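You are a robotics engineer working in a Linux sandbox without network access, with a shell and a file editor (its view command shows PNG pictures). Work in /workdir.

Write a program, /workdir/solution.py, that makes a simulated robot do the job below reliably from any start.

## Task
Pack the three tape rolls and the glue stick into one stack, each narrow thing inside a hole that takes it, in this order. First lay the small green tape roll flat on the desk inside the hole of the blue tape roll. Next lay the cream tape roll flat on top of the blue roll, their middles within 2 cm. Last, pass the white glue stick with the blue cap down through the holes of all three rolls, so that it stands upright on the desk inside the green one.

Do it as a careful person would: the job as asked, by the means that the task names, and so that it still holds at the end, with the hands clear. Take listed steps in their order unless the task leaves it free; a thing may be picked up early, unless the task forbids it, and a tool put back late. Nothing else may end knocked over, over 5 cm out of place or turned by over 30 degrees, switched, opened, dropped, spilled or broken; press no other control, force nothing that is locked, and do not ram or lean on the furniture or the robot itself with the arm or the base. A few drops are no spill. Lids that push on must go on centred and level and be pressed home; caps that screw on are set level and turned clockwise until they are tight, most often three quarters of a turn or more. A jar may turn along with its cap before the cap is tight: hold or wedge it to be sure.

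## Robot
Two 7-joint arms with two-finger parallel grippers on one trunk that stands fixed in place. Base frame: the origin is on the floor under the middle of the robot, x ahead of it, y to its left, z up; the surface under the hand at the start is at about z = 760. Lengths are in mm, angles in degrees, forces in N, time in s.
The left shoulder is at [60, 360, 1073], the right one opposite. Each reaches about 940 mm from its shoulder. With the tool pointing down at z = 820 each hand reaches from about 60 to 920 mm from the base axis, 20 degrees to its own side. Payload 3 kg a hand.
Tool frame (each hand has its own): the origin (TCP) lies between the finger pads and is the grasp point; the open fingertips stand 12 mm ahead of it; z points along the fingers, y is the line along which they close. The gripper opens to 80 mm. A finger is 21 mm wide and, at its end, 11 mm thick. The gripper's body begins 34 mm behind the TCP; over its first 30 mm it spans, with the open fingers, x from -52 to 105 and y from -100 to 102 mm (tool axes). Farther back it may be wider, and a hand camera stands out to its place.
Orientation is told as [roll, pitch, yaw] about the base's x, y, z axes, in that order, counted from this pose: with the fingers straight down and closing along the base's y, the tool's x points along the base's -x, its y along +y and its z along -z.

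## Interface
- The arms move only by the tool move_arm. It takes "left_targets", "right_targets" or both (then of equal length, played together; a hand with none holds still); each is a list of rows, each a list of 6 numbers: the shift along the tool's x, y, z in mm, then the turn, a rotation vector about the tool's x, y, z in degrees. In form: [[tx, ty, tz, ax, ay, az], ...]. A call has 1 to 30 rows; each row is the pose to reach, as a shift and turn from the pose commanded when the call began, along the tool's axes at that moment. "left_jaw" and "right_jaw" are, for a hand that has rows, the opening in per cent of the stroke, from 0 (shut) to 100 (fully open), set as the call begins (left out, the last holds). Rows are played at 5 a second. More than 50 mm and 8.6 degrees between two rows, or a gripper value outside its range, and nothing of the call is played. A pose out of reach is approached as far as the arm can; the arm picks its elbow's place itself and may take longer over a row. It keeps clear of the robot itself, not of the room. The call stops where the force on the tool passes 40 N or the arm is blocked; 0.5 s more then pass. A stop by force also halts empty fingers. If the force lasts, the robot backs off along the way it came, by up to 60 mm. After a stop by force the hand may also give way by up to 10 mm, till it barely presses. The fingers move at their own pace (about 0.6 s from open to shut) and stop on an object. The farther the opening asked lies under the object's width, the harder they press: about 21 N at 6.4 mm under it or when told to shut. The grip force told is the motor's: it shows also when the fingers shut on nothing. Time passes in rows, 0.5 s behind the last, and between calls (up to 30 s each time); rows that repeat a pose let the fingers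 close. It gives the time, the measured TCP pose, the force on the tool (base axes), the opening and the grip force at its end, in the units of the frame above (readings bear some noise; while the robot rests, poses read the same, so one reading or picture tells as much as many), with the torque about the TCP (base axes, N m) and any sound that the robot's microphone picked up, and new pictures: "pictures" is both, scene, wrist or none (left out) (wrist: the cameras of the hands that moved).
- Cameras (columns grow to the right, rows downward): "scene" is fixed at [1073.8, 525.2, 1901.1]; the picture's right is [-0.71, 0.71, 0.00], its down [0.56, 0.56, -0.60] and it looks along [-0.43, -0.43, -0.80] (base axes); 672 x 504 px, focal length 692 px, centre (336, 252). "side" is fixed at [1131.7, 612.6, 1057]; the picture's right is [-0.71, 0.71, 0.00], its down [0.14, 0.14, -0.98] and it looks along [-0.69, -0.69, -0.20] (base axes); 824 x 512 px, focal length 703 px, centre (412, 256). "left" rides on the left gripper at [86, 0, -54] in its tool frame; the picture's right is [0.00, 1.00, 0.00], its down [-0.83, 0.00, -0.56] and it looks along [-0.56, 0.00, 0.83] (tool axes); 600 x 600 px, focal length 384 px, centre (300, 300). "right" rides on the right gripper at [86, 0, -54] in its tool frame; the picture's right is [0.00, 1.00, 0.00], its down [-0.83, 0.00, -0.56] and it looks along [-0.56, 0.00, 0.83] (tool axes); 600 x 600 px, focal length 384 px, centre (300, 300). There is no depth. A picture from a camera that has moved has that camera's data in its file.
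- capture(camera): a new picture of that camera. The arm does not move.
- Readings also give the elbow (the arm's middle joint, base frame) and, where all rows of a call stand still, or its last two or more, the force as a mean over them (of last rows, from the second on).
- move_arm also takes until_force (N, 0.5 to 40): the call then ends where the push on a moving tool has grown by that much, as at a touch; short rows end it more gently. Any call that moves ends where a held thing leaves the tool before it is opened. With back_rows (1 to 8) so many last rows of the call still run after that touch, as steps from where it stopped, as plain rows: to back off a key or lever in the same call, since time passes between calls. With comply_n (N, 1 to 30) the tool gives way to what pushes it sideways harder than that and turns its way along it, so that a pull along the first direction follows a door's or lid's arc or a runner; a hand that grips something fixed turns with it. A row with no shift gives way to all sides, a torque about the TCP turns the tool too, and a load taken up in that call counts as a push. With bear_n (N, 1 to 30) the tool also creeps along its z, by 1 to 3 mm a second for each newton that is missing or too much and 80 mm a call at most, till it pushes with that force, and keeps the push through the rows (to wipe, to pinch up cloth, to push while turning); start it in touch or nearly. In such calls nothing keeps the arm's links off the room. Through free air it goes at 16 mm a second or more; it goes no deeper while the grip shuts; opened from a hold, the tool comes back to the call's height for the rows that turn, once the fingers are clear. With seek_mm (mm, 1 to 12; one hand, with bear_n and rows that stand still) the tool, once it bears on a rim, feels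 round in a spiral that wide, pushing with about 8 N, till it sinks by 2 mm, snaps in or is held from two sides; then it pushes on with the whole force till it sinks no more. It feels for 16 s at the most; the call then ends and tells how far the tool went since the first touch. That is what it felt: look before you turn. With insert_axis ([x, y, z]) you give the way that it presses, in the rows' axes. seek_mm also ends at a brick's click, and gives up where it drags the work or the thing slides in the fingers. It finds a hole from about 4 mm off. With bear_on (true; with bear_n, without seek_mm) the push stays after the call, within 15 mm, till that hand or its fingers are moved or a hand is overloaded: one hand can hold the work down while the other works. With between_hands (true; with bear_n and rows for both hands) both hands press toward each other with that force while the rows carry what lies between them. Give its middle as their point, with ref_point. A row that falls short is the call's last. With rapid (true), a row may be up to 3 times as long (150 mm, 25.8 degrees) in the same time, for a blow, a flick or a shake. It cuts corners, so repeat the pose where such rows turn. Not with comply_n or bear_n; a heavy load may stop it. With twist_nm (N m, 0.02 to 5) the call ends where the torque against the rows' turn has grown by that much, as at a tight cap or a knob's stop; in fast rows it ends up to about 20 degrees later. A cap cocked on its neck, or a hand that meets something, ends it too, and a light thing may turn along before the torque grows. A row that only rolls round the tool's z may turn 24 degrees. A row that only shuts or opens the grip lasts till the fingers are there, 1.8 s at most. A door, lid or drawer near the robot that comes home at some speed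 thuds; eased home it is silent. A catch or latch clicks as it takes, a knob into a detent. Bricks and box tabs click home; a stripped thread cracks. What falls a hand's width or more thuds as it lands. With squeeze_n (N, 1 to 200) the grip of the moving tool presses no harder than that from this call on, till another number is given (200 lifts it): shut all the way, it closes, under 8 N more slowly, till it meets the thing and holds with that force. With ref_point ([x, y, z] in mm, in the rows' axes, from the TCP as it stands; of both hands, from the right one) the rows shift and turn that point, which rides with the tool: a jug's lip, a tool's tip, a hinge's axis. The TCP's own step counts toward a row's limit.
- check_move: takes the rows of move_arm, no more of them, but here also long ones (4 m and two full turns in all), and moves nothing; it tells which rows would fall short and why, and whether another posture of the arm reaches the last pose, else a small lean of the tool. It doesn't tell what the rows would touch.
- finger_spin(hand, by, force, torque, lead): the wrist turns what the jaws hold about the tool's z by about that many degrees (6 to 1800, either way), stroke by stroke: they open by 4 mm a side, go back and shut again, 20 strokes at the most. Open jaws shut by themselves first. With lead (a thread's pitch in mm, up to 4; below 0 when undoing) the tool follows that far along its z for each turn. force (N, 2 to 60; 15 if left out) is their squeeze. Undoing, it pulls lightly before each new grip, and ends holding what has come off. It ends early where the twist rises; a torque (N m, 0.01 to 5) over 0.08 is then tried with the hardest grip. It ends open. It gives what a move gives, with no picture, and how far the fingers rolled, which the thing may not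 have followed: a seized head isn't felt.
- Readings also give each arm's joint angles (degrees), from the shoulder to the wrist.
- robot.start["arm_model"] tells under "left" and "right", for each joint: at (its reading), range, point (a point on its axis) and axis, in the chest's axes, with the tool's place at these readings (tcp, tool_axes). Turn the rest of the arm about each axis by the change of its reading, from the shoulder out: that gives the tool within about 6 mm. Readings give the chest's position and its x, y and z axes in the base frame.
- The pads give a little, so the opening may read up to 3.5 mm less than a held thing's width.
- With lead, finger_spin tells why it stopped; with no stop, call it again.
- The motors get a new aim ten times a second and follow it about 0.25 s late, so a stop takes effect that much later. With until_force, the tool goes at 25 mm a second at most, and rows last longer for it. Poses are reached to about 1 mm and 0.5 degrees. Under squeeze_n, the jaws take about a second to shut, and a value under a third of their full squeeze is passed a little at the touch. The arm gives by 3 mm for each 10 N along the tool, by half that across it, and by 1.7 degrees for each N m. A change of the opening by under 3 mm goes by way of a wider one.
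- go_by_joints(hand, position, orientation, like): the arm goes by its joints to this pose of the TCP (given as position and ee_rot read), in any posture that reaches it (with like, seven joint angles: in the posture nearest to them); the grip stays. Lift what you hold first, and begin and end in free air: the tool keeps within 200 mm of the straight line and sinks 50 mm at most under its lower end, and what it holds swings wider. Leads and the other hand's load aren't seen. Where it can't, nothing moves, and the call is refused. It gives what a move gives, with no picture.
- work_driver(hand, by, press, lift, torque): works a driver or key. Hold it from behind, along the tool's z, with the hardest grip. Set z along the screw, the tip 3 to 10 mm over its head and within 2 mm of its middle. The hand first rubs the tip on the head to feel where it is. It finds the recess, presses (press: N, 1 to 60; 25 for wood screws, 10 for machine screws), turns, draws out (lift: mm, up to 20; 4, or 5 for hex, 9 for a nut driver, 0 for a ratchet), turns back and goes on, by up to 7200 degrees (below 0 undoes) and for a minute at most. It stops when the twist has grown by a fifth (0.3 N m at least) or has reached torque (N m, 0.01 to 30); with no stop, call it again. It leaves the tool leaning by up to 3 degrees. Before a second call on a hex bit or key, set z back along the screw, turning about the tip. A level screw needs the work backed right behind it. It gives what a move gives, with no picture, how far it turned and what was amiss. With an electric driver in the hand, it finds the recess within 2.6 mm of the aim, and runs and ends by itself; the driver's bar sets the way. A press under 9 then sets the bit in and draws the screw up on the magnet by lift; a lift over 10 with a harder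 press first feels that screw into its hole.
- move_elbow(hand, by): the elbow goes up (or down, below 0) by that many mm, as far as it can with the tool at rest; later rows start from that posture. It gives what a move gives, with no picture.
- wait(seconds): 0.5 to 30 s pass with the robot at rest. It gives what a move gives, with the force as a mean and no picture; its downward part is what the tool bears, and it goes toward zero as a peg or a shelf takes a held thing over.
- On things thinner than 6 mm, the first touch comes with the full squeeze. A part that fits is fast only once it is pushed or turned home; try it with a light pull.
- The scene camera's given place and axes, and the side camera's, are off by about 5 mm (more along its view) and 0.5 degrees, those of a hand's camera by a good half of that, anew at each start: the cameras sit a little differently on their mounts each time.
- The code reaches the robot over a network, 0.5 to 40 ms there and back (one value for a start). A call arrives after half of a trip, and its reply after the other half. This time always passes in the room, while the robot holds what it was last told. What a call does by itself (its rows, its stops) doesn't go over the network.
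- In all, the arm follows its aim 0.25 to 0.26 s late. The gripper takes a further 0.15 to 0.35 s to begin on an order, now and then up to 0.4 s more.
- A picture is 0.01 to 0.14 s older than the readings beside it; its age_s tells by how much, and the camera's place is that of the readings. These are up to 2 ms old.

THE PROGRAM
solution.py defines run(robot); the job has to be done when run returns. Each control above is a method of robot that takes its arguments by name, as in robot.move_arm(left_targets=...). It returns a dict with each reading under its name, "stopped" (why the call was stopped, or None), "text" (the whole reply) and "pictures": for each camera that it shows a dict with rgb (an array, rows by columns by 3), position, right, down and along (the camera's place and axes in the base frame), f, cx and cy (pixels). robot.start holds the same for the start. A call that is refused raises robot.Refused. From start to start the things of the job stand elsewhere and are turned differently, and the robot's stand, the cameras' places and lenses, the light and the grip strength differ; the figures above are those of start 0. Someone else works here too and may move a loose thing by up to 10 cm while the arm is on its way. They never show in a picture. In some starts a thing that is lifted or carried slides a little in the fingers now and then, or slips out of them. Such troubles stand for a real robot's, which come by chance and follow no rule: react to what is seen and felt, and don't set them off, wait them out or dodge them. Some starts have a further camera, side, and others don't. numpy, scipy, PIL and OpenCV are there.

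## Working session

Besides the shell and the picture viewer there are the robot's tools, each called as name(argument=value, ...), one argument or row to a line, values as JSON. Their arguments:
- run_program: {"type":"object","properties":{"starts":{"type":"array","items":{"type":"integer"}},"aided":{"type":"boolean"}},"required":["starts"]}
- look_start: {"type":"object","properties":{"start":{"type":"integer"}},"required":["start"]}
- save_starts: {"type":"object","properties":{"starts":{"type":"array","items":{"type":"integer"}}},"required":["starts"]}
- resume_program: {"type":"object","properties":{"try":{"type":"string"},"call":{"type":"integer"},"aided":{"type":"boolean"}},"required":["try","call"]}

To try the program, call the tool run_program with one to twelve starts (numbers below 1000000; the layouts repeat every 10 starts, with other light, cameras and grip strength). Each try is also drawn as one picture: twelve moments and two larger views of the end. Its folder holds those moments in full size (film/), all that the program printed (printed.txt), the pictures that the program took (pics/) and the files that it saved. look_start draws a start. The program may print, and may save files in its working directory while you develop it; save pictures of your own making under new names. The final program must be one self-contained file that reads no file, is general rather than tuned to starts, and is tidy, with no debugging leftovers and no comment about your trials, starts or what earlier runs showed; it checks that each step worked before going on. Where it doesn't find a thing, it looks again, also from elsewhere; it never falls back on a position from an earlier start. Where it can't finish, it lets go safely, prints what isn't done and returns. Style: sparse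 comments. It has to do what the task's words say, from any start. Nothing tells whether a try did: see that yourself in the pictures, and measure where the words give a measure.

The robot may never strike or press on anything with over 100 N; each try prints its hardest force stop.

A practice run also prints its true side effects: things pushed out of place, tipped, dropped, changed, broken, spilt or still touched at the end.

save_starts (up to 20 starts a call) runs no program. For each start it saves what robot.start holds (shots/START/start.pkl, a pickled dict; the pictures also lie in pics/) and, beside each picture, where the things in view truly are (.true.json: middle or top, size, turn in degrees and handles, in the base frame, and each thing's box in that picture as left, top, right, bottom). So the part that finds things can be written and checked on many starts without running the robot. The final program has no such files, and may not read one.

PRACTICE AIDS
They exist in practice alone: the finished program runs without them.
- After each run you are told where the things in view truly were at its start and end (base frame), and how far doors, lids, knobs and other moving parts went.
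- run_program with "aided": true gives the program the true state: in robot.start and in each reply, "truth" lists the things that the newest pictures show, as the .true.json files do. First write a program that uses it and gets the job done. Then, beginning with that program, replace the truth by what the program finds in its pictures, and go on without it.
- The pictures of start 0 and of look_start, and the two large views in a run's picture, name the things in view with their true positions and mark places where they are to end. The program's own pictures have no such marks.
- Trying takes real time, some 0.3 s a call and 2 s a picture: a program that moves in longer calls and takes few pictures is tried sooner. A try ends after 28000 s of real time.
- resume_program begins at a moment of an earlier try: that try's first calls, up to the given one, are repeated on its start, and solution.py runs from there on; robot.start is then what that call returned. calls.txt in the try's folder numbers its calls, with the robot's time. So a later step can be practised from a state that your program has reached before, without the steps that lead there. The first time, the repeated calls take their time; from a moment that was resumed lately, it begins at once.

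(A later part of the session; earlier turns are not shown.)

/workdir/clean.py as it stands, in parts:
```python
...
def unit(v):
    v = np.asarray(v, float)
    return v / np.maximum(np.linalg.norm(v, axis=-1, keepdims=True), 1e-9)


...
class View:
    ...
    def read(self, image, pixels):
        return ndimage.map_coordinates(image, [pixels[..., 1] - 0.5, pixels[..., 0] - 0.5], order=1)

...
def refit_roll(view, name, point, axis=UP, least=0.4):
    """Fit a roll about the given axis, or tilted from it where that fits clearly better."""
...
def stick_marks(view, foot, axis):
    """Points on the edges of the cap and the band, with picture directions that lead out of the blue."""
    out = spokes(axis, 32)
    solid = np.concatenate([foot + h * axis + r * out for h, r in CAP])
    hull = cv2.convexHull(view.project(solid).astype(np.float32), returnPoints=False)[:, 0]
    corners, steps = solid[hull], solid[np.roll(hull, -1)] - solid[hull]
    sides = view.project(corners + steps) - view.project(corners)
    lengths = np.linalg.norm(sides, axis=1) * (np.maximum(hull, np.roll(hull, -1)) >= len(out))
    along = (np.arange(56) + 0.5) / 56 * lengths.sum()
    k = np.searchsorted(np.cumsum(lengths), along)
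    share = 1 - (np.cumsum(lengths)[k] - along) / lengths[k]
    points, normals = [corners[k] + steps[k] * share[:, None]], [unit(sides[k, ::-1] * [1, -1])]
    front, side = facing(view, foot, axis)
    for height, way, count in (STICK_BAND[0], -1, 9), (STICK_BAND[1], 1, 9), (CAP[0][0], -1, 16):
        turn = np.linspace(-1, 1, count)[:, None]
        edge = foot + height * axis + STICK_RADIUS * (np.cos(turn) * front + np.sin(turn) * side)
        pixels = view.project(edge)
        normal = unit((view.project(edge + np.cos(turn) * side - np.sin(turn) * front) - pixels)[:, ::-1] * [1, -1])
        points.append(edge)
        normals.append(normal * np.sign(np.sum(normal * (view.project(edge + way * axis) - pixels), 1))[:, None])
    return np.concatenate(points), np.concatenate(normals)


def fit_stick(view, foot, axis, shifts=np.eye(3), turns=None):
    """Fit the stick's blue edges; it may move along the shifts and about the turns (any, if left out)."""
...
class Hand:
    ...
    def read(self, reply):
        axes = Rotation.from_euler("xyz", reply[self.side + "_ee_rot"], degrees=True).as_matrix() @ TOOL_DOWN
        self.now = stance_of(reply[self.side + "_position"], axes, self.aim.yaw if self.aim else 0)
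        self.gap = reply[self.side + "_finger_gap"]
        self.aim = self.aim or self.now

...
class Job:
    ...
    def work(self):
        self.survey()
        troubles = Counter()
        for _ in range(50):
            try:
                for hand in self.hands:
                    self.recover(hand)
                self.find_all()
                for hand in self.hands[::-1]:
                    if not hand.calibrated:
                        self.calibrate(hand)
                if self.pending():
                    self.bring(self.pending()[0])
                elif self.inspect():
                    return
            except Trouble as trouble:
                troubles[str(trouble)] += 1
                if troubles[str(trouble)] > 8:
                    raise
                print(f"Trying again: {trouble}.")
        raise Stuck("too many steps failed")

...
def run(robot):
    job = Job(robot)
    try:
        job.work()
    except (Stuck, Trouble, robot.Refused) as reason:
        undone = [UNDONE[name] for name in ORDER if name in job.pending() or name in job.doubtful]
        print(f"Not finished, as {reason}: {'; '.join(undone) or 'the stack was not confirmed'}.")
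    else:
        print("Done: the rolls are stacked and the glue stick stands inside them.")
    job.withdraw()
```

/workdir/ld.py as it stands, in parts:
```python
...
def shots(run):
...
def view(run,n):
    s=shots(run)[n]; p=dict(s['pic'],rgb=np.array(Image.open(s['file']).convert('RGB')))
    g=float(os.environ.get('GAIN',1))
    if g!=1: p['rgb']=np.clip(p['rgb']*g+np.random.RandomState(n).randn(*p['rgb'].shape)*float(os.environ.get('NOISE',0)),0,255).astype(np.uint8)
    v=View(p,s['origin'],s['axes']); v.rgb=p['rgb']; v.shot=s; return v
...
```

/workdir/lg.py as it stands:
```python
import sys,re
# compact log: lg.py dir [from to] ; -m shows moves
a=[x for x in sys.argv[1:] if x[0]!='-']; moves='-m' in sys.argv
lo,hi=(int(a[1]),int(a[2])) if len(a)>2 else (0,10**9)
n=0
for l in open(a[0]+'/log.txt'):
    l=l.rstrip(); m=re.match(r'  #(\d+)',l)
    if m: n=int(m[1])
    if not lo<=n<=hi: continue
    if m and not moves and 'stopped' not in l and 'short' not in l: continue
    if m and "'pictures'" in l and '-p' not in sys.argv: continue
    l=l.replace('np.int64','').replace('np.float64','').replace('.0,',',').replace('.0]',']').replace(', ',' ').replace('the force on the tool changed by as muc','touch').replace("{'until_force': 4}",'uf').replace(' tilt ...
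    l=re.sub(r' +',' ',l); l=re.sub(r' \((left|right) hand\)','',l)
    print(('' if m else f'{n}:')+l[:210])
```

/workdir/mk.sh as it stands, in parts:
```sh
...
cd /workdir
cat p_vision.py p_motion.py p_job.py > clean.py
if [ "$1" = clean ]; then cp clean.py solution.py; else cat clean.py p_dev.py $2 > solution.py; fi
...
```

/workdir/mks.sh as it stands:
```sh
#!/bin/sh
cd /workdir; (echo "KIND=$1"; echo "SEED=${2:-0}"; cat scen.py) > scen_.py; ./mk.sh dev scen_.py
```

```bash
cd /workdir && python3 lg.py runs/011_start19 -m | sed -n '/SCENARIO/,$p' | grep -v "sight cream\|sight blue" | cut -c1-190 | head -130
```

```text
94:SCENARIO stick [-76. 98. 0.]
 #95 t 147.7 left rows 10 [654.9 49.2 891.4] [21.6 -5.3 -1] gap 23.8
 #96 t 148.4 left rows 1 [655.5 48.5 872] [21.5 -5.4 -1] gap 23.8
 #97 t 150.4 left rows 3 [655.5 48.5 871.8] [21.4 -5.3 -1] gap 69.6 {'left_jaw': 87.5}
 #98 t 151.3 left rows 2 [655.3 48.4 919.9] [21.4 -5.3 -1] gap 69.6
98:!! bring scenario drop of stick
99:SEARCH stick
 #100 t 154.7 left rows 7 [636.3 58.7 960.1] [0.1 0 -27.9] gap 69.6
101: found stick [664.3 74.3 760] q 0.82 TRUE [664 74 808] z [760 857]
101:BRING stick
 #102 check every row is in reach
102:PICK left stick Grip(yaw=(0) pitch=0 offset=70)
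 #103 t 159.2 left rows 5 [664.3 73.8 902.1] [0.5 0.1 -0.3] gap 42.3 {'left_jaw': 52.5}
104: sight stick [663.9 74.2 760] q 0.93 TRUE [664 74 808] z [760 857]
 #105 t 161.6 left rows 1 [663.7 74 883] [0.4 0 -0.3] gap 42.3
 #106 t 162.3 left rows 1 [663.5 74.4 881.8] [-0.3 0.2 0.2] gap 42.3
107: sight stick [664 74.3 760] q 0.98 TRUE [664 74 808] z [760 857]
 #108 t 166.3 left rows 13 [663.4 74.9 829.3] [-0.3 0.2 0.2] gap 42.3 uf
 #109 t 167.9 left rows 3 [663.5 75 829.4] [-0.2 0.2 0.2] gap 23.9 {'left_jaw': 0.0}
110: hold stick [-1.4 -0.4 70.8] [-0.002 -0.001 -1. ] [664.7 74.3 758.7] tilt 0.4 brg 25 q 0.76 TRUE [664 75 809] z [760 857]
 #111 t 170.6 left rows 2 [664.8 74.5 853.4] [-0.2 0.2 0.2] gap 24.0
111:PLACE left None
 #112 t 172.8 left rows 9 [714 -22.4 908.3] [0.1 -0.1 0] gap 0.2 stopped in row 9: the held thing left the tool; the comman
112:!! place the left arm stopped in row 9: the held thing left the tool; the commanded pose is now the measured one
112:!! bring the left arm stopped in row 9: the held thing left the tool; the commanded pose is now the measured one
113:SEARCH stick
 #114 t 175.9 left rows 7 [695.4 -10.2 960.8] [0.3 0.3 -30.2] gap 0.2
115: found stick [666.2 30.7 772.4] tilt 90.0 brg -153 q 0.60 TRUE [623 8 773] tilt 90 z [755 790]
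115:BRING stick
 #116 t 180.4 left rows 4 [621.5 40.2 1020] [0.4 0 -29.6] gap 0.2
117: spots -> [[684 149.65126346328557] [639 119.65126346328557] [726 179.65126346328557] [627 -126.34873653671443] [729 125.65126346328557]]
 #118 check every row is in reach
118:PICK left stick Grip(yaw=(-153.15842165751062) pitch=(-48) offset=76)
 #119 t 188.3 left rows 21 [597.6 -2.2 901.3] [-0.5 42 -153.8] gap 41.8 {'left_jaw': 52.5}
120: sight stick [666.5 31.3 772.4] tilt 90.0 brg -153 q 0.83 TRUE [623 8 773] tilt 90 z [755 790]
 #121 t 191.6 left rows 2 [598.5 -1.8 824.7] [-0.4 42 -153.6] gap 41.8
 #122 t 192.4 left rows 1 [599 -2.5 823.8] [-0.4 42 -153.6] gap 41.8
123: sight stick [666.4 30.9 772.4] tilt 90.0 brg -153 q 0.86 TRUE [623 8 773] tilt 90 z [755 790]
 #124 t 196.3 left rows 12 [597.4 -3.3 779.1] [-0.4 42 -153.5] gap 41.8 uf
 #125 t 197.8 left rows 3 [597.3 -3.3 779.1] [0.1 42 -152.9] gap 23.6 {'left_jaw': 0.0}
126: hold stick [51.9 0.6 57.2] [-0.724 -0.013 -0.689] [666.1 31.1 771.3] tilt 88.4 brg -154 q 0.94 TRUE [622 9 773] tilt 90 z [755 790]
 #127 t 199.4 left rows 1 [598.1 -4 803.8] [0.1 42 -152.8] gap 23.6
127:PLACE left [684. 149.7 760. ]
 #128 t 201.6 left rows 27 [615.8 30.1 841.1] [21.4 27.9 -129.2] gap 0.0 stopped in row 8: the held thing left the tool; the comman
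128:!! place the left arm stopped in row 8: the held thing left the tool; the commanded pose is now the measured one
128:!! bring the left arm stopped in row 8: the held thing left the tool; the commanded pose is now the measured one
 #130 t 203.4 left rows 2 [613.9 28.1 896.3] [21.2 27.9 -129.4] gap 0.0
130:SEARCH stick
 #131 t 207.4 left rows 17 [596.8 35.8 959.9] [1.3 0.9 -30.6] gap 0.0
132: found stick [677.4 29.5 772.4] tilt 90.0 brg -153 q 0.87 TRUE [634 7 773] tilt 90 z [758 787]
132:BRING stick
 #133 t 211.1 left rows 3 [620.1 36.2 1020.4] [1.3 0.7 -30.2] gap 0.0
134: spots -> [[684 148.5287752522917] [639 118.5287752522917] [717 187.5287752522917] [627 -127.4712247477083] [732 133.5287752522917]]
 #135 check every row is in reach
135:PICK left stick Grip(yaw=(-153.08009783126386) pitch=(-48) offset=76)
 #136 t 218.1 left rows 21 [608 -5.4 899.9] [-2 42.5 -155.1] gap 42.1 {'left_jaw': 52.5}
137: sight stick [678.3 29.9 772.4] tilt 90.0 brg -153 q 0.96 TRUE [634 7 773] tilt 90 z [758 787]
 #138 t 220.4 left rows 2 [609.6 -3 823.8] [-1.5 42.5 -154.8] gap 42.1
 #139 t 221.1 left rows 1 [610 -4.8 823.6] [0 42.2 -153.4] gap 42.1
140: sight stick [678.2 29.5 772.4] tilt 90.0 brg -153 q 0.87 TRUE [634 7 773] tilt 90 z [758 787]
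 #141 t 225.0 left rows 12 [609.1 -5 777.9] [-0.1 42.2 -153.4] gap 42.1 uf
 #142 t 226.5 left rows 3 [609.1 -4.9 777.9] [-0.1 42.2 -153.4] gap 23.8 {'left_jaw': 0.0}
143: hold stick [52.5 -0.2 56.8] [-0.725 -0.002 -0.688] [677.8 29.7 771.1] tilt 88.7 brg -153 q 0.96 TRUE [634 7 772] tilt 90 z [758 787]
 #144 t 228.2 left rows 1 [609.6 -5.1 802.4] [0 42.1 -153.4] gap 23.8
144:PLACE left [684. 148.5 760. ]
 #145 t 230.1 left rows 29 [615.5 8.1 837] [10 38 -142.1] gap 0.0 stopped in row 7: the held thing left the tool; the comman
145:!! place the left arm stopped in row 7: the held thing left the tool; the commanded pose is now the measured one
145:!! bring the left arm stopped in row 7: the held thing left the tool; the commanded pose is now the measured one
 #147 t 232.1 left rows 2 [615.4 5 895.6] [9.9 37.9 -142.3] gap 0.0
147:SEARCH stick
 #148 t 236.4 left rows 19 [595.1 14 959.1] [1.2 0.6 -30.3] gap 0.0
149: found stick [685.7 4.8 772.4] tilt 90.0 brg -157 q 0.89 TRUE [641 -15 773] tilt 90 z [757 788]
149:BRING stick
 #150 t 240.0 left rows 3 [620.4 10.7 1018.6] [1.2 0.7 -30.5] gap 0.0
151: spots -> [[681 135.75700010634833] [648 96.75700010634833] [636 -143.24299989365167] [687 -155.24299989365167] [732 132.75700010634833]]
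 #152 check every row is in reach
152:PICK left stick Grip(yaw=(-157.33468359865287) pitch=(-48) offset=76)
 #153 t 246.7 left rows 21 [613.2 -25.6 898.9] [-1.7 42.8 -158.7] gap 42.3 {'left_jaw': 52.5}
154: sight stick [685.8 4.6 772.4] tilt 90.0 brg -157 q 0.89 TRUE [641 -15 773] tilt 90 z [757 788]
 #155 t 249.7 left rows 2 [612 -23.1 823.3] [-1.6 42.8 -159] gap 42.3
 #156 t 250.4 left rows 1 [615.8 -24.6 823.4] [0 42 -157.4] gap 42.3
157: sight stick [685.8 4.7 772.4] tilt 90.0 brg -157 q 0.84 TRUE [641 -15 773] tilt 90 z [757 788]
 #158 t 254.3 left rows 12 [615.5 -24.7 778.6] [0 42 -157.5] gap 42.3 uf
 #159 t 255.9 left rows 3 [616.2 -24 778.7] [0.1 41.7 -157.4] gap 23.4 {'left_jaw': 0.0}
160: hold stick [51.1 0.2 55.9] [-0.73 -0.007 -0.684] [685.9 4.6 771] tilt 88.6 brg -158 q 0.97 TRUE [641 -14 772] tilt 90 z [757 788]
 #161 t 257.4 left rows 1 [615.7 -25.1 803.6] [0.1 41.6 -157.4] gap 23.4
161:PLACE left [681. 135.8 760. ]
 #162 t 263.4 left rows 27 [678.9 140.2 898.3] [0.2 -45.4 -82.2] gap 23.4
163: hold stick [51.1 0. 56. ] [-0.73 -0.007 -0.684] [679.5 136.3 822.3] tilt 1.5 brg -99 q 0.82 TRUE [680 135 871] tilt 3 z [822 921]
 #164 t 266.2 left rows 1 [678.8 140.2 898] [0.1 -45.4 -82.2] gap 23.4
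 #165 t 268.7 left rows 10 [679 141.2 851.7] [0.1 -45.5 -82.2] gap 23.4 uf
166:cpu 33.794215383
```

```bash
cd /workdir && python3 - <<'E'
s=open('p_vision.py').read()
def rep(a,b):
    global s
    assert s.count(a)==1,(s.count(a),a)
    s=s.replace(a,b)
rep('''    lengths = np.linalg.norm(sides, axis=1) * (np.maximum(hull, np.roll(hull, -1)) >= len(out))
''','''    lengths = np.linalg.norm(sides, axis=1) * (np.maximum(hull, np.roll(hull, -1)) >= len(out)) + 1e-6
''')
open('p_vision.py','w').write(s)
s=open('p_job.py').read()
rep('''            except Trouble as trouble:
                troubles[str(trouble)] += 1''','''            except (Trouble, ValueError) as trouble:  # a fit to a degenerate view can fail numerically
                troubles[str(trouble)] += 1''')
rep('''    except (Stuck, Trouble, robot.Refused) as reason:''','''    except (Stuck, Trouble, ValueError, robot.Refused) as reason:''')
open('p_job.py','w').write(s)
E
./mks.sh "dict(stick=(8,32,55,8))" 2; cat > t12.py <<'E'
# fuzz the fits with wild poses
from ld import *
import clean as C, warnings; warnings.simplefilter('error')
r=np.random.RandomState(0); S=shots('011_start19'); bad=0
for n in list(S)[-12:]:
    v=view('011_start19',n)
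    for k in range(60):
        p=v.origin+v.axes@(r.randn(3)*[40,40,90]+[0,0,70]); a=unit(r.randn(3)) if k%3 else unit(p-v.origin)*(-1)**k
        try: fit_stick(v,p,a); refit_roll(v,['blue','cream','green'][k%3],p,a,0.3)
        except Exception as e: bad+=1; print(n,k,repr(e)[:100])
print('bad',bad)
E
python3 t12.py | tail
```

```text
bad 0Exception ignored in: <_io.FileIO name='runs/011_start19/shots.pkl' mode='rb' closefd=True>
Traceback (most recent call last):
  File "/workdir/ld.py", line 7, in shots
    S=pickle.load(open(f'runs/{run}/shots.pkl','rb'))
ResourceWarning: unclosed file <_io.BufferedReader name='runs/011_start19/shots.pkl'>
Exception ignored in: <_io.FileIO name='runs/011_start19/pics/000_left.json' mode='rb' closefd=True>
Traceback (most recent call last):
  File "/workdir/ld.py", line 10, in shots
    meta={f:json.load(open(f[:-4]+'.json')) for s in files for f in files[s]}
ResourceWarning: unclosed file <_io.TextIOWrapper name='runs/011_start19/pics/000_left.json' mode='r' encoding='UTF-8'>
Exception ignored in: <_io.FileIO name='runs/011_start19/pics/003_left.json' mode='rb' closefd=True>
Traceback (most recent call last):
  File "/workdir/ld.py", line 10, in shots
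    meta={f:json.load(open(f[:-4]+'.json')) for s in files for f in files[s]}
ResourceWarning: unclosed file <_io.TextIOWrapper name='runs/011_start19/pics/003_left.json' mode='r' encoding='UTF-8'>
Exception ignored in: <_io.FileIO name='runs/011_start19/pics/020_left.json' mode='rb' closefd=True>
Traceback (most recent call last):
  File "/workdir/ld.py", line 10, in shots
    meta={f:json.load(open(f[:-4]+'.json')) for s in files for f in files[s]}
ResourceWarning: unclosed file <_io.TextIOWrapper name='runs/011_start19/pics/020_left.json' mode='r' encoding='UTF-8'>
Exception ignored in: <_io.FileIO name='runs/011_start19/pics/023_left.json' mode='rb' closefd=True>
Traceback (most recent call last):
  File "/workdir/ld.py", line 10, in shots
    meta={f:json.load(open(f[:-4]+'.json')) for s in files for f in files[s]}
ResourceWarning: unclosed file <_io.TextIOWrapper name='runs/011_start19/pics/023_left.json' mode='r' encoding='UTF-8'>
Exception ignored in: <_io.FileIO name='runs/011_start19/pics/025_left.json' mode='rb' closefd=True>
Traceback (most recent call last):
  File "/workdir/ld.py", line 10, in shots
    meta={f:json.load(open(f[:-4]+'.json')) for s in files for f in files[s]}
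ResourceWarning: unclosed file <_io.TextIOWrapper name='runs/011_start19/pics/025_left.json' mode='r' encoding='UTF-8'>
Exception ignored in: <_io.FileIO name='runs/011_start19/pics/028_left.json' mode='rb' closefd=True>
Traceback (most recent call last):
  File "/workdir/ld.py", line 10, in shots
    meta={f:json.load(open(f[:-4]+'.json')) for s in files for f in files[s]}
ResourceWarning: unclosed file <_io.TextIOWrapper name='runs/011_start19/pics/028_left.json' mode='r' encoding='UTF-8'>
Exception ignored in: <_io.FileIO name='runs/011_start19/pics/032_left.json' mode='rb' closefd=True>
Traceback (most recent call last):
  File "/workdir/ld.py", line 10, in shots
    meta={f:json.load(open(f[:-4]+'.json')) for s in files for f in files[s]}
ResourceWarning: unclosed file <_io.TextIOWrapper name='runs/011_start19/pics/032_left.json' mode='r' encoding='UTF-8'>
Exception ignored in: <_io.FileIO name='runs/011_start19/pics/036_left.json' mode='rb' closefd=True>
Traceback (most recent call last):
  File "/workdir/ld.py", line 10, in shots
    meta={f:json.load(open(f[:-4]+'.json')) for s in files for f in files[s]}
ResourceWarning: unclosed file <_io.TextIOWrapper name='runs/011_start19/pics/036_left.json' mode='r' encoding='UTF-8'>
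Exception ignored in: <_io.FileIO name='runs/011_start19/pics/042_left.json' mode='rb' closefd=True>
Traceback (most recent call last):
  File "/workdir/ld.py", line 10, in shots
    meta={f:json.load(open(f[:-4]+'.json')) for s in files for f in files[s]}
ResourceWarning: unclosed file <_io.TextIOWrapper name='runs/011_start19/pics/042_left.json' mode='r' encoding='UTF-8'>
Exception ignored in: <_io.FileIO name='runs/011_start19/pics/048_left.json' mode='rb' closefd=True>
Traceback (most recent call last):
  File "/workdir/ld.py", line 10, in shots
    meta={f:json.load(open(f[:-4]+'.json')) for s in files for f in files[s]}
ResourceWarning: unclosed file <_io.TextIOWrapper name='runs/011_start19/pics/048_left.json' mode='r' encoding='UTF-8'>
Exception ignored in: <_io.FileIO name='runs/011_start19/pics/052_left.json' mode='rb' closefd=True>
Traceback (most recent call last):
  File "/workdir/ld.py", line 10, in shots
    meta={f:json.load(open(f[:-4]+'.json')) for s in files for f in files[s]}
ResourceWarning: unclosed file <_io.TextIOWrapper name='runs/011_start19/pics/052_left.json' mode='r' encoding='UTF-8'>
Exception ignored in: <_io.FileIO name='runs/011_start19/pics/058_left.json' mode='rb' closefd=True>
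Traceback (most recent call last):
  File "/workdir/ld.py", line 10, in shots
    meta={f:json.load(open(f[:-4]+'.json')) for s in files for f in files[s]}
ResourceWarning: unclosed file <_io.TextIOWrapper name='runs/011_start19/pics/058_left.json' mode='r' encoding='UTF-8'>
Exception ignored in: <_io.FileIO name='runs/011_start19/pics/062_left.json' mode='rb' closefd=True>
Traceback (most recent call last):
  File "/workdir/ld.py", line 10, in shots
    meta={f:json.load(open(f[:-4]+'.json')) for s in files for f in files[s]}
ResourceWarning: unclosed file <_io.TextIOWrapper name='runs/011_start19/pics/062_left.json' mode='r' encoding='UTF-8'>
Exception ignored in: <_io.FileIO name='runs/011_start19/pics/067_left.json' mode='rb' closefd=True>
Traceback (most recent call last):
  File "/workdir/ld.py", line 10, in shots
    meta={f:json.load(open(f[:-4]+'.json')) for s in files for f in files[s]}
ResourceWarning: unclosed file <_io.TextIOWrapper name='runs/011_start19/pics/067_left.json' mode='r' encoding='UTF-8'>
Exception ignored in: <_io.FileIO name='runs/011_start19/pics/070_left.json' mode='rb' closefd=True>
Traceback (most recent call last):
  File "/workdir/ld.py", line 10, in shots
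    meta={f:json.load(open(f[:-4]+'.json')) for s in files for f in files[s]}
ResourceWarning: unclosed file <_io.TextIOWrapper name='runs/011_start19/pics/070_left.json' mode='r' encoding='UTF-8'>
Exception ignored in: <_io.FileIO name='runs/011_start19/pics/107_left.json' mode='rb' closefd=True>
Traceback (most recent call last):
  File "/workdir/ld.py", line 10, in shots
    meta={f:json.load(open(f[:-4]+'.json')) for s in files for f in files[s]}
ResourceWarning: unclosed file <_io.TextIOWrapper name='runs/011_start19/pics/107_left.json' mode='r' encoding='UTF-8'>
Exception ignored in: <_io.FileIO name='runs/011_start19/pics/111_left.json' mode='rb' closefd=True>
Traceback (most recent call last):
  File "/workdir/ld.py", line 10, in shots
    meta={f:json.load(open(f[:-4]+'.json')) for s in files for f in files[s]}
ResourceWarning: unclosed file <_io.TextIOWrapper name='runs/011_start19/pics/111_left.json' mode='r' encoding='UTF-8'>
Exception ignored in: <_io.FileIO name='runs/011_start19/pics/115_left.json' mode='rb' closefd=True>
Traceback (most recent call last):
  File "/workdir/ld.py", line 10, in shots
    meta={f:json.load(open(f[:-4]+'.json')) for s in files for f in files[s]}
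ResourceWarning: unclosed file <_io.TextIOWrapper name='runs/011_start19/pics/115_left.json' mode='r' encoding='UTF-8'>
Exception ignored in: <_io.FileIO name='runs/011_start19/pics/122_left.json' mode='rb' closefd=True>
Traceback (most recent call last):
  File "/workdir/ld.py", line 10, in shots
    meta={f:json.load(open(f[:-4]+'.json')) for s in files for f in files[s]}
ResourceWarning: unclosed file <_io.TextIOWrapper name='runs/011_start19/pics/122_left.json' mode='r' encoding='UTF-8'>
Exception ignored in: <_io.FileIO name='runs/011_start19/pics/124_left.json' mode='rb' closefd=True>
Traceback (most recent call last):
  File "/workdir/ld.py", line 10, in shots
    meta={f:json.load(open(f[:-4]+'.json')) for s in files for f in files[s]}
ResourceWarning: unclosed file <_io.TextIOWrapper name='runs/011_start19/pics/124_left.json' mode='r' encoding='UTF-8'>
Exception ignored in: <_io.FileIO name='runs/011_start19/pics/128_left.json' mode='rb' closefd=True>
Traceback (most recent call last):
  File "/workdir/ld.py", line 10, in shots
    meta={f:json.load(open(f[:-4]+'.json')) for s in files for f in files[s]}
ResourceWarning: unclosed file <_io.TextIOWrapper name='runs/011_start19/pics/128_left.json' mode='r' encoding='UTF-8'>
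Exception ignored in: <_io.FileIO name='runs/011_start19/pics/131_left.json' mode='rb' closefd=True>
Traceback (most recent call last):
  File "/workdir/ld.py", line 10, in shots
    meta={f:json.load(open(f[:-4]+'.json')) for s in files for f in files[s]}
ResourceWarning: unclosed file <_io.TextIOWrapper name='runs/011_start19/pics/131_left.json' mode='r' encoding='UTF-8'>
Exception ignored in: <_io.FileIO name='runs/011_start19/pics/135_left.json' mode='rb' closefd=True>
Traceback (most recent call last):
  File "/workdir/ld.py", line 10, in shots
    meta={f:json.load(open(f[:-4]+'.json')) for s in files for f in files[s]}
ResourceWarning: unclosed file <_io.TextIOWrapper name='runs/011_start19/pics/135_left.json' mode='r' encoding='UTF-8'>
Exception ignored in: <_io.FileIO name='runs/011_start19/pics/138_left.json' mode='rb' closefd=True>
Traceback (most recent call last):
  File "/workdir/ld.py", line 10, in shots
    meta={f:json.load(open(f[:-4]+'.json')) for s in files for f in files[s]}
ResourceWarning: unclosed file <_io.TextIOWrapper name='runs/011_start19/pics/138_left.json' mode='r' encoding='UTF-8'>
Exception ignored in: <_io.FileIO name='runs/011_start19/pics/140_left.json' mode='rb' closefd=True>
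Traceback (most recent call last):
  File "/workdir/ld.py", line 10, in shots
    meta={f:json.load(open(f[:-4]+'.json')) for s in files for f in files[s]}
ResourceWarning: unclosed file <_io.TextIOWrapper name='runs/011_start19/pics/140_left.json' mode='r' encoding='UTF-8'>
Exception ignored in: <_io.FileIO name='runs/011_start19/pics/143_left.json' mode='rb' closefd=True>
Traceback (most recent call last):
  File "/workdir/ld.py", line 10, in shots
    meta={f:json.load(open(f[:-4]+'.json')) for s in files for f in files[s]}
ResourceWarning: unclosed file <_io.TextIOWrapper name='runs/011_start19/pics/143_left.json' mode='r' encoding='UTF-8'>
Exception ignored in: <_io.FileIO name='runs/011_start19/pics/146_left.json' mode='rb' closefd=True>
Traceback (most recent call last):
  File "/workdir/ld.py", line 10, in shots
    meta={f:json.load(open(f[:-4]+'.json')) for s in files for f in files[s]}
ResourceWarning: unclosed file <_io.TextIOWrapper name='runs/011_start19/pics/146_left.json' mode='r' encoding='UTF-8'>
Exception ignored in: <_io.FileIO name='runs/011_start19/pics/150_left.json' mode='rb' closefd=True>
Traceback (most recent call last):
  File "/workdir/ld.py", line 10, in shots
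    meta={f:json.load(open(f[:-4]+'.json')) for s in files for f in files[s]}
ResourceWarning: unclosed file <_io.TextIOWrapper name='runs/011_start19/pics/150_left.json' mode='r' encoding='UTF-8'>
Exception ignored in: <_io.FileIO name='runs/011_start19/pics/153_left.json' mode='rb' closefd=True>
Traceback (most recent call last):
  File "/workdir/ld.py", line 10, in shots
    meta={f:json.load(open(f[:-4]+'.json')) for s in files for f in files[s]}
ResourceWarning: unclosed file <_io.TextIOWrapper name='runs/011_start19/pics/153_left.json' mode='r' encoding='UTF-8'>
Exception ignored in: <_io.FileIO name='runs/011_start19/pics/156_left.json' mode='rb' closefd=True>
Traceback (most recent call last):
  File "/workdir/ld.py", line 10, in shots
    meta={f:json.load(open(f[:-4]+'.json')) for s in files for f in files[s]}
ResourceWarning: unclosed file <_io.TextIOWrapper name='runs/011_start19/pics/156_left.json' mode='r' encoding='UTF-8'>
Exception ignored in: <_io.FileIO name='runs/011_start19/pics/160_left.json' mode='rb' closefd=True>
Traceback (most recent call last):
  File "/workdir/ld.py", line 10, in shots
    meta={f:json.load(open(f[:-4]+'.json')) for s in files for f in files[s]}
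ResourceWarning: unclosed file <_io.TextIOWrapper name='runs/011_start19/pics/160_left.json' mode='r' encoding='UTF-8'>
Exception ignored in: <_io.FileIO name='runs/011_start19/pics/162_left.json' mode='rb' closefd=True>
Traceback (most recent call last):
  File "/workdir/ld.py", line 10, in shots
    meta={f:json.load(open(f[:-4]+'.json')) for s in files for f in files[s]}
ResourceWarning: unclosed file <_io.TextIOWrapper name='runs/011_start19/pics/162_left.json' mode='r' encoding='UTF-8'>
Exception ignored in: <_io.FileIO name='runs/011_start19/pics/166_left.json' mode='rb' closefd=True>
Traceback (most recent call last):
  File "/workdir/ld.py", line 10, in shots
    meta={f:json.load(open(f[:-4]+'.json')) for s in files for f in files[s]}
ResourceWarning: unclosed file <_io.TextIOWrapper name='runs/011_start19/pics/166_left.json' mode='r' encoding='UTF-8'>
Exception ignored in: <_io.FileIO name='runs/011_start19/pics/169_left.json' mode='rb' closefd=True>
Traceback (most recent call last):
  File "/workdir/ld.py", line 10, in shots
    meta={f:json.load(open(f[:-4]+'.json')) for s in files for f in files[s]}
ResourceWarning: unclosed file <_io.TextIOWrapper name='runs/011_start19/pics/169_left.json' mode='r' encoding='UTF-8'>
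Exception ignored in: <_io.FileIO name='runs/011_start19/pics/172_left.json' mode='rb' closefd=True>
Traceback (most recent call last):
  File "/workdir/ld.py", line 10, in shots
    meta={f:json.load(open(f[:-4]+'.json')) for s in files for f in files[s]}
ResourceWarning: unclosed file <_io.TextIOWrapper name='runs/011_start19/pics/172_left.json' mode='r' encoding='UTF-8'>
Exception ignored in: <_io.FileIO name='runs/011_start19/pics/176_left.json' mode='rb' closefd=True>
Traceback (most recent call last):
  File "/workdir/ld.py", line 10, in shots
    meta={f:json.load(open(f[:-4]+'.json')) for s in files for f in files[s]}
ResourceWarning: unclosed file <_io.TextIOWrapper name='runs/011_start19/pics/176_left.json' mode='r' encoding='UTF-8'>
Exception ignored in: <_io.FileIO name='runs/011_start19/pics/179_left.json' mode='rb' closefd=True>
Traceback (most recent call last):
  File "/workdir/ld.py", line 10, in shots
    meta={f:json.load(open(f[:-4]+'.json')) for s in files for f in files[s]}
ResourceWarning: unclosed file <_io.TextIOWrapper name='runs/011_start19/pics/179_left.json' mode='r' encoding='UTF-8'>
Exception ignored in: <_io.FileIO name='runs/011_start19/pics/181_left.json' mode='rb' closefd=True>
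Traceback (most recent call last):
  File "/workdir/ld.py", line 10, in shots
    meta={f:json.load(open(f[:-4]+'.json')) for s in files for f in files[s]}
ResourceWarning: unclosed file <_io.TextIOWrapper name='runs/011_start19/pics/181_left.json' mode='r' encoding='UTF-8'>
Exception ignored in: <_io.FileIO name='runs/011_start19/pics/185_left.json' mode='rb' closefd=True>
Traceback (most recent call last):
  File "/workdir/ld.py", line 10, in shots
    meta={f:json.load(open(f[:-4]+'.json')) for s in files for f in files[s]}
ResourceWarning: unclosed file <_io.TextIOWrapper name='runs/011_start19/pics/185_left.json' mode='r' encoding='UTF-8'>
Exception ignored in: <_io.FileIO name='runs/011_start19/pics/188_left.json' mode='rb' closefd=True>
Traceback (most recent call last):
  File "/workdir/ld.py", line 10, in shots
    meta={f:json.load(open(f[:-4]+'.json')) for s in files for f in files[s]}
ResourceWarning: unclosed file <_io.TextIOWrapper name='runs/011_start19/pics/188_left.json' mode='r' encoding='UTF-8'>
Exception ignored in: <_io.FileIO name='runs/011_start19/pics/191_left.json' mode='rb' closefd=True>
Traceback (most recent call last):
  File "/workdir/ld.py", line 10, in shots
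    meta={f:json.load(open(f[:-4]+'.json')) for s in files for f in files[s]}
ResourceWarning: unclosed file <_io.TextIOWrapper name='runs/011_start19/pics/191_left.json' mode='r' encoding='UTF-8'>
Exception ignored in: <_io.FileIO name='runs/011_start19/pics/195_left.json' mode='rb' closefd=True>
Traceback (most recent call last):
  File "/workdir/ld.py", line 10, in shots
    meta={f:json.load(open(f[:-4]+'.json')) for s in files for f in files[s]}
ResourceWarning: unclosed file <_io.TextIOWrapper name='runs/011_start19/pics/195_left.json' mode='r' encoding='UTF-8'>
Exception ignored in: <_io.FileIO name='runs/011_start19/pics/198_left.json' mode='rb' closefd=True>
Traceback (most recent call last):
  File "/workdir/ld.py", line 10, in shots
    meta={f:json.load(open(f[:-4]+'.json')) for s in files for f in files[s]}
ResourceWarning: unclosed file <_io.TextIOWrapper name='runs/011_start19/pics/198_left.json' mode='r' encoding='UTF-8'>
Exception ignored in: <_io.FileIO name='runs/011_start19/pics/000_right.json' mode='rb' closefd=True>
Traceback (most recent call last):
  File "/workdir/ld.py", line 10, in shots
    meta={f:json.load(open(f[:-4]+'.json')) for s in files for f in files[s]}
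ResourceWarning: unclosed file <_io.TextIOWrapper name='runs/011_start19/pics/000_right.json' mode='r' encoding='UTF-8'>
Exception ignored in: <_io.FileIO name='runs/011_start19/pics/004_right.json' mode='rb' closefd=True>
Traceback (most recent call last):
  File "/workdir/ld.py", line 10, in shots
    meta={f:json.load(open(f[:-4]+'.json')) for s in files for f in files[s]}
ResourceWarning: unclosed file <_io.TextIOWrapper name='runs/011_start19/pics/004_right.json' mode='r' encoding='UTF-8'>
Exception ignored in: <_io.FileIO name='runs/011_start19/pics/008_right.json' mode='rb' closefd=True>
Traceback (most recent call last):
  File "/workdir/ld.py", line 10, in shots
    meta={f:json.load(open(f[:-4]+'.json')) for s in files for f in files[s]}
ResourceWarning: unclosed file <_io.TextIOWrapper name='runs/011_start19/pics/008_right.json' mode='r' encoding='UTF-8'>
Exception ignored in: <_io.FileIO name='runs/011_start19/pics/011_right.json' mode='rb' closefd=True>
Traceback (most recent call last):
  File "/workdir/ld.py", line 10, in shots
    meta={f:json.load(open(f[:-4]+'.json')) for s in files for f in files[s]}
ResourceWarning: unclosed file <_io.TextIOWrapper name='runs/011_start19/pics/011_right.json' mode='r' encoding='UTF-8'>
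Exception ignored in: <_io.FileIO name='runs/011_start19/pics/013_right.json' mode='rb' closefd=True>
Traceback (most recent call last):
  File "/workdir/ld.py", line 10, in shots
    meta={f:json.load(open(f[:-4]+'.json')) for s in files for f in files[s]}
ResourceWarning: unclosed file <_io.TextIOWrapper name='runs/011_start19/pics/013_right.json' mode='r' encoding='UTF-8'>
Exception ignored in: <_io.FileIO name='runs/011_start19/pics/016_right.json' mode='rb' closefd=True>
Traceback (most recent call last):
  File "/workdir/ld.py", line 10, in shots
    meta={f:json.load(open(f[:-4]+'.json')) for s in files for f in files[s]}
ResourceWarning: unclosed file <_io.TextIOWrapper name='runs/011_start19/pics/016_right.json' mode='r' encoding='UTF-8'>
Exception ignored in: <_io.FileIO name='runs/011_start19/pics/075_right.json' mode='rb' closefd=True>
Traceback (most recent call last):
  File "/workdir/ld.py", line 10, in shots
    meta={f:json.load(open(f[:-4]+'.json')) for s in files for f in files[s]}
ResourceWarning: unclosed file <_io.TextIOWrapper name='runs/011_start19/pics/075_right.json' mode='r' encoding='UTF-8'>
Exception ignored in: <_io.FileIO name='runs/011_start19/pics/081_right.json' mode='rb' closefd=True>
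Traceback (most recent call last):
  File "/workdir/ld.py", line 10, in shots
    meta={f:json.load(open(f[:-4]+'.json')) for s in files for f in files[s]}
ResourceWarning: unclosed file <_io.TextIOWrapper name='runs/011_start19/pics/081_right.json' mode='r' encoding='UTF-8'>
Exception ignored in: <_io.FileIO name='runs/011_start19/pics/085_right.json' mode='rb' closefd=True>
Traceback (most recent call last):
  File "/workdir/ld.py", line 10, in shots
    meta={f:json.load(open(f[:-4]+'.json')) for s in files for f in files[s]}
ResourceWarning: unclosed file <_io.TextIOWrapper name='runs/011_start19/pics/085_right.json' mode='r' encoding='UTF-8'>
Exception ignored in: <_io.FileIO name='runs/011_start19/pics/089_right.json' mode='rb' closefd=True>
Traceback (most recent call last):
  File "/workdir/ld.py", line 10, in shots
    meta={f:json.load(open(f[:-4]+'.json')) for s in files for f in files[s]}
ResourceWarning: unclosed file <_io.TextIOWrapper name='runs/011_start19/pics/089_right.json' mode='r' encoding='UTF-8'>
Exception ignored in: <_io.FileIO name='runs/011_start19/pics/093_right.json' mode='rb' closefd=True>
Traceback (most recent call last):
  File "/workdir/ld.py", line 10, in shots
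    meta={f:json.load(open(f[:-4]+'.json')) for s in files for f in files[s]}
ResourceWarning: unclosed file <_io.TextIOWrapper name='runs/011_start19/pics/093_right.json' mode='r' encoding='UTF-8'>
Exception ignored in: <_io.FileIO name='runs/011_start19/pics/102_right.json' mode='rb' closefd=True>
Traceback (most recent call last):
  File "/workdir/ld.py", line 10, in shots
    meta={f:json.load(open(f[:-4]+'.json')) for s in files for f in files[s]}
ResourceWarning: unclosed file <_io.TextIOWrapper name='runs/011_start19/pics/102_right.json' mode='r' encoding='UTF-8'>
```

run_program(
  starts=[21,22,23,25,26],
  aided=true,
)

```text
start 21: the program ran to its end; ended at 365 s after 209 calls; force stops 0; side effects: glue stick tipped; glue stick was dropped, not set down; picture: runs/012_start21/film.png
truly, at the start (base frame, mm): insulating tape middle [541.0, 46.0, 769.0], turned 146.0 degrees; desk top top [900.0, -150.0, 760.0], turned -90.0 degrees; masking tape middle [627.0, -390.0, 772.0], turned 104.0 degrees; masking tape middle [597.0, -82.0, 772.0], turned -90.0 degrees; glue stick middle [583.0, 178.0, 808.0], turned 60.0 degrees; sponge middle [805.0, 220.0, 776.0]; bench scale tare button middle [799.0, -5.0, 779.0], slid to -0.0 (shut 0.0, open 2.0); bench scale middle [885.0, 50.0, 769.0], turned -90.0 degrees; filler tin lid middle [798.0, -85.0, 762.0], turned -65.0 degrees; sanding block middle [915.0, 220.0, 776.0], turned -10.0 degrees; filler tin middle [865.0, -115.0, 771.0], turned -90.0 degrees; folded cleaning cloth middle [870.0, 390.0, 770.0], turned -86.0 degrees; art brush middle [778.0, -220.0, 765.0], turned -88.0 degrees; usb stick middle [785.0, -435.0, 764.0], turned -70.0 degrees; marker pen middle [805.0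, -200.0, 769.0], turned -93.0 degrees
truly, at the end (base frame, mm): insulating tape middle [598.0, -79.0, 769.0], turned 144.0 degrees; desk top top [900.0, -150.0, 760.0], turned -90.0 degrees; masking tape middle [595.0, -83.0, 797.0], turned 105.0 degrees; masking tape middle [597.0, -82.0, 772.0], turned -90.0 degrees; glue stick middle [598.0, -357.0, 773.0], turned -88.0 degrees; usb stick middle [785.0, -435.0, 764.0], turned -70.0 degrees; art brush middle [778.0, -220.0, 765.0], turned -88.0 degrees; brass nozzle middle [857.0, -435.0, 769.0], turned -90.0 degrees; marker pen middle [805.0, -200.0, 769.0], turned -93.0 degrees; printed enclosure middle [865.0, -330.0, 771.0], turned -90.0 degrees; nozzle dish middle [870.0, -435.0, 767.0], turned 0.0 degrees; brass nozzle middle [881.0, -435.0, 769.0], turned -90.0 degrees; printed plaque middle [862.0, -215.0, 767.0], turned -90.0 degrees; crimson pla spool middle [885.0, -600.0, 810.0], turned -70.0 degrees; filler tin lid middle [798.0, -85.0, 762.0], turned -65.0 degrees; dryer dial middle [934.0, -288.0, 784.0], turned to 0.0 degrees (shut 0.0, open 120.0)
truly, parts that move: bench scale tare button slides from 0 (shut) to 2 (open) mm: -0 at the start, -0 to -0 on the way, -0 at the end; dryer start key slides from 0 (shut) to 2 (open) mm: -0 at the start, -0 to -0 on the way, -0 at the end; dryer dial turns from 0 (shut) to 120 (open) degrees: 0 at the start, 0 to 0 on the way, 0 at the end; top cabinet drawer slides from 0 (shut) to 335 (open) mm: 0 at the start, 0 to 0 on the way, 0 at the end
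Trying again: the right arm stopped in row 10 (right hand): the held thing left the tool; the commanded pose is now the measured one.
Trying again: scenario drop of stick.
Trying again: the right arm fell short.
Trying again: the right arm fell short.
Trying again: the right arm fell short.
Trying again: the right arm fell short.
Trying again: the right arm fell short.
Trying again: the right arm fell short.
Trying again: the right arm fell short.
Trying again: the right arm fell short.
Not finished, as the right arm fell short: the glue stick isn't known to stand on the desk inside the green roll.
While withdrawing: the right arm fell short.

start 22: the program ran to its end; ended at 313 s after 199 calls; force stops 0; side effects: art brush was pushed out of place; picture: runs/012_start22/film.png
truly, at the start (base frame, mm): insulating tape middle [621.0, 50.0, 769.0], turned 91.0 degrees; desk top top [900.0, -100.0, 760.0], turned -90.0 degrees; masking tape middle [603.0, -345.0, 772.0], turned 171.0 degrees; masking tape middle [654.0, -85.0, 772.0], turned -90.0 degrees; glue stick middle [701.0, 289.0, 808.0], turned -101.0 degrees; sponge middle [805.0, 270.0, 776.0]; art brush middle [778.0, -170.0, 765.0], turned -88.0 degrees; usb stick middle [785.0, -385.0, 764.0], turned -70.0 degrees; bench scale tare button middle [799.0, 45.0, 779.0], slid to -0.0 (shut 0.0, open 2.0); marker pen middle [805.0, -150.0, 769.0], turned -93.0 degrees
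truly, at the end (base frame, mm): insulating tape middle [653.0, -84.0, 769.0], turned 93.0 degrees; desk top top [900.0, -100.0, 760.0], turned -90.0 degrees; masking tape middle [658.0, -84.0, 797.0], turned 169.0 degrees; masking tape middle [654.0, -85.0, 772.0], turned -90.0 degrees; glue stick middle [653.0, -84.0, 808.0], turned 173.0 degrees; small printer dial middle [615.0, -791.0, 803.0], turned to 0.0 degrees (shut 0.0, open 120.0); usb stick middle [785.0, -385.0, 764.0], turned -70.0 degrees
truly, parts that move: bench scale tare button slides from 0 (shut) to 2 (open) mm: -0 at the start, -0 to -0 on the way, -0 at the end; small printer spool turntable turns from 0 (shut) to 360 (open) degrees: -0 at the start, -0 to -0 on the way, -0 at the end; dryer start key slides from 0 (shut) to 2 (open) mm: -0 at the start, -0 to -0 on the way, -0 at the end; dryer dial turns from 0 (shut) to 120 (open) degrees: 0 at the start, 0 to 0 on the way, 0 at the end; small printer dial turns from 0 (shut) to 120 (open) degrees: 0 at the start, 0 to 0 on the way, 0 at the end
Trying again: scenario drop of stick.
Trying again: the fingers met something above the glue stick.
Trying again: the fingers met something above the glue stick.
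Done: the rolls are stacked and the glue stick stands inside them.

start 23: the program ran to its end; ended at 189 s after 128 calls; force stops 0; side effects: glue stick tipped; picture: runs/012_start23/film.png
truly, at the start (base frame, mm): insulating tape middle [694.0, 62.0, 769.0], turned 11.0 degrees; desk top top [900.0, -200.0, 760.0], turned -90.0 degrees; masking tape middle [578.0, -547.0, 772.0], turned 0.0 degrees; masking tape middle [615.0, -159.0, 772.0], turned -90.0 degrees; glue stick middle [644.0, -53.0, 808.0], turned -23.0 degrees; sponge middle [805.0, 170.0, 776.0]; sanding block middle [915.0, 170.0, 776.0], turned -10.0 degrees; bench scale tare button middle [799.0, -55.0, 779.0], slid to -0.0 (shut 0.0, open 2.0); bench scale middle [885.0, 0.0, 769.0], turned -90.0 degrees; folded cleaning cloth middle [870.0, 340.0, 770.0], turned -86.0 degrees; filler tin lid middle [798.0, -135.0, 762.0], turned -65.0 degrees; filler tin middle [865.0, -165.0, 771.0], turned -90.0 degrees; art brush middle [778.0, -270.0, 765.0], turned -88.0 degrees
truly, at the end (base frame, mm): insulating tape middle [614.0, -160.0, 769.0], turned 9.0 degrees; desk top top [900.0, -200.0, 760.0], turned -90.0 degrees; masking tape middle [613.0, -160.0, 797.0], turned 1.0 degrees; masking tape middle [615.0, -159.0, 772.0], turned -90.0 degrees; glue stick middle [607.0, -150.0, 811.0], turned -6.0 degrees; usb stick middle [785.0, -485.0, 764.0], turned -70.0 degrees; art brush middle [778.0, -270.0, 765.0], turned -88.0 degrees
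truly, parts that move: bench scale tare button slides from 0 (shut) to 2 (open) mm: -0 at the start, -0 to -0 on the way, -0 at the end; dryer dial turns from 0 (shut) to 120 (open) degrees: 0 at the start, 0 to 0 on the way, 0 at the end; dryer start key slides from 0 (shut) to 2 (open) mm: -0 at the start, -0 to -0 on the way, -0 at the end; small printer dial turns from 0 (shut) to 120 (open) degrees: 0 at the start, 0 to 0 on the way, 0 at the end; small printer spool turntable turns from 0 (shut) to 360 (open) degrees: -0 at the start, -0 to -0 on the way, -0 at the end; small printer power switch turns from -12 (shut) to 12 (open) degrees: -12 at the start, -12 to -12 on the way, -12 at the end
Trying again: scenario drop of stick.
Trying again: no way to bring the glue stick to its place was found.
Trying again: no way to bring the glue stick to its place was found.
Trying again: no way to bring the glue stick to its place was found.
Trying again: no way to bring the glue stick to its place was found.
Trying again: no way to bring the glue stick to its place was found.
Trying again: no way to bring the glue stick to its place was found.
Trying again: no way to bring the glue stick to its place was found.
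Trying again: no way to bring the glue stick to its place was found.
Not finished, as no way to bring the glue stick to its place was found: the glue stick isn't known to stand on the desk inside the green roll.

start 25: the program ran to its end; ended at 169 s after 107 calls; force stops 0; side effects: none; picture: runs/012_start25/film.png
truly, at the start (base frame, mm): insulating tape middle [677.0, 127.0, 769.0], turned 32.0 degrees; desk top top [900.0, -100.0, 760.0], turned -90.0 degrees; masking tape middle [604.0, -402.0, 772.0], turned 170.0 degrees; masking tape middle [658.0, -139.0, 772.0], turned -90.0 degrees; glue stick middle [620.0, 290.0, 808.0], turned -70.0 degrees; bench scale tare button middle [799.0, 45.0, 779.0], slid to -0.0 (shut 0.0, open 2.0); sponge middle [805.0, 270.0, 776.0]; usb stick middle [785.0, -385.0, 764.0], turned -70.0 degrees; art brush middle [778.0, -170.0, 765.0], turned -88.0 degrees; filler tin lid middle [798.0, -35.0, 762.0], turned -65.0 degrees; bench scale middle [885.0, 100.0, 769.0], turned -90.0 degrees; printed enclosure middle [865.0, -280.0, 771.0], turned -90.0 degrees; brass nozzle middle [857.0, -385.0, 769.0], turned -90.0 degrees; marker pen middle [805.0, -150.0, 769.0], turned -93.0 degrees; nozzle dish middle [870.0, -385.0, 767.0], turned 0.0 degrees; brass nozzle middle [881.0, -385.0, 769.0], turned -90.0 degrees
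truly, at the end (base frame, mm): insulating tape middle [657.0, -136.0, 769.0], turned 37.0 degrees; desk top top [900.0, -100.0, 760.0], turned -90.0 degrees; masking tape middle [657.0, -139.0, 797.0], turned 167.0 degrees; masking tape middle [658.0, -139.0, 772.0], turned -90.0 degrees; glue stick middle [656.0, -136.0, 808.0], turned -77.0 degrees; usb stick middle [785.0, -385.0, 764.0], turned -70.0 degrees
truly, parts that move: bench scale tare button slides from 0 (shut) to 2 (open) mm: -0 at the start, -0 to -0 on the way, -0 at the end; dryer start key slides from 0 (shut) to 2 (open) mm: -0 at the start, -0 to -0 on the way, -0 at the end; dryer dial turns from 0 (shut) to 120 (open) degrees: 0 at the start, 0 to 0 on the way, 0 at the end
Trying again: the left arm stopped in row 7 (left hand): the held thing left the tool; the commanded pose is now the measured one.
Done: the rolls are stacked and the glue stick stands inside them.

start 26: the program ran to its end; ended at 213 s after 128 calls; force stops 0; side effects: glue stick tipped; picture: runs/012_start26/film.png
truly, at the start (base frame, mm): insulating tape middle [551.0, -36.0, 769.0], turned -85.0 degrees; desk top top [900.0, -200.0, 760.0], turned -90.0 degrees; masking tape middle [573.0, -325.0, 772.0], turned -134.0 degrees; masking tape middle [689.0, -143.0, 772.0], turned -90.0 degrees; glue stick middle [540.0, 147.0, 808.0], turned 157.0 degrees; sponge middle [805.0, 170.0, 776.0]; bench scale tare button middle [799.0, -55.0, 779.0], slid to -0.0 (shut 0.0, open 2.0); bench scale middle [885.0, 0.0, 769.0], turned -90.0 degrees; filler tin lid middle [798.0, -135.0, 762.0], turned -65.0 degrees; sanding block middle [915.0, 170.0, 776.0], turned -10.0 degrees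; filler tin middle [865.0, -165.0, 771.0], turned -90.0 degrees; folded cleaning cloth middle [870.0, 340.0, 770.0], turned -86.0 degrees
truly, at the end (base frame, mm): insulating tape middle [686.0, -145.0, 769.0], turned -86.0 degrees; desk top top [900.0, -200.0, 760.0], turned -90.0 degrees; masking tape middle [693.0, -138.0, 797.0], turned -134.0 degrees; masking tape middle [689.0, -143.0, 772.0], turned -90.0 degrees; glue stick middle [705.0, -127.0, 805.0], turned 146.0 degrees; usb stick middle [785.0, -485.0, 764.0], turned -70.0 degrees; art brush middle [778.0, -270.0, 765.0], turned -88.0 degrees
truly, parts that move: bench scale tare button slides from 0 (shut) to 2 (open) mm: -0 at the start, -0 to -0 on the way, -0 at the end; dryer start key slides from 0 (shut) to 2 (open) mm: -0 at the start, -0 to -0 on the way, -0 at the end; dryer dial turns from 0 (shut) to 120 (open) degrees: 0 at the start, 0 to 0 on the way, 0 at the end; top cabinet drawer slides from 0 (shut) to 335 (open) mm: 0 at the start, 0 to 0 on the way, 0 at the end
Trying again: scenario drop of stick.
Trying again: no way to bring the glue stick to its place was found.
Trying again: no way to bring the glue stick to its place was found.
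Trying again: no way to bring the glue stick to its place was found.
Trying again: no way to bring the glue stick to its place was found.
Trying again: no way to bring the glue stick to its place was found.
Trying again: no way to bring the glue stick to its place was found.
Trying again: no way to bring the glue stick to its place was found.
Trying again: no way to bring the glue stick to its place was found.
Not finished, as no way to bring the glue stick to its place was found: the glue stick isn't known to stand on the desk inside the green roll.
```

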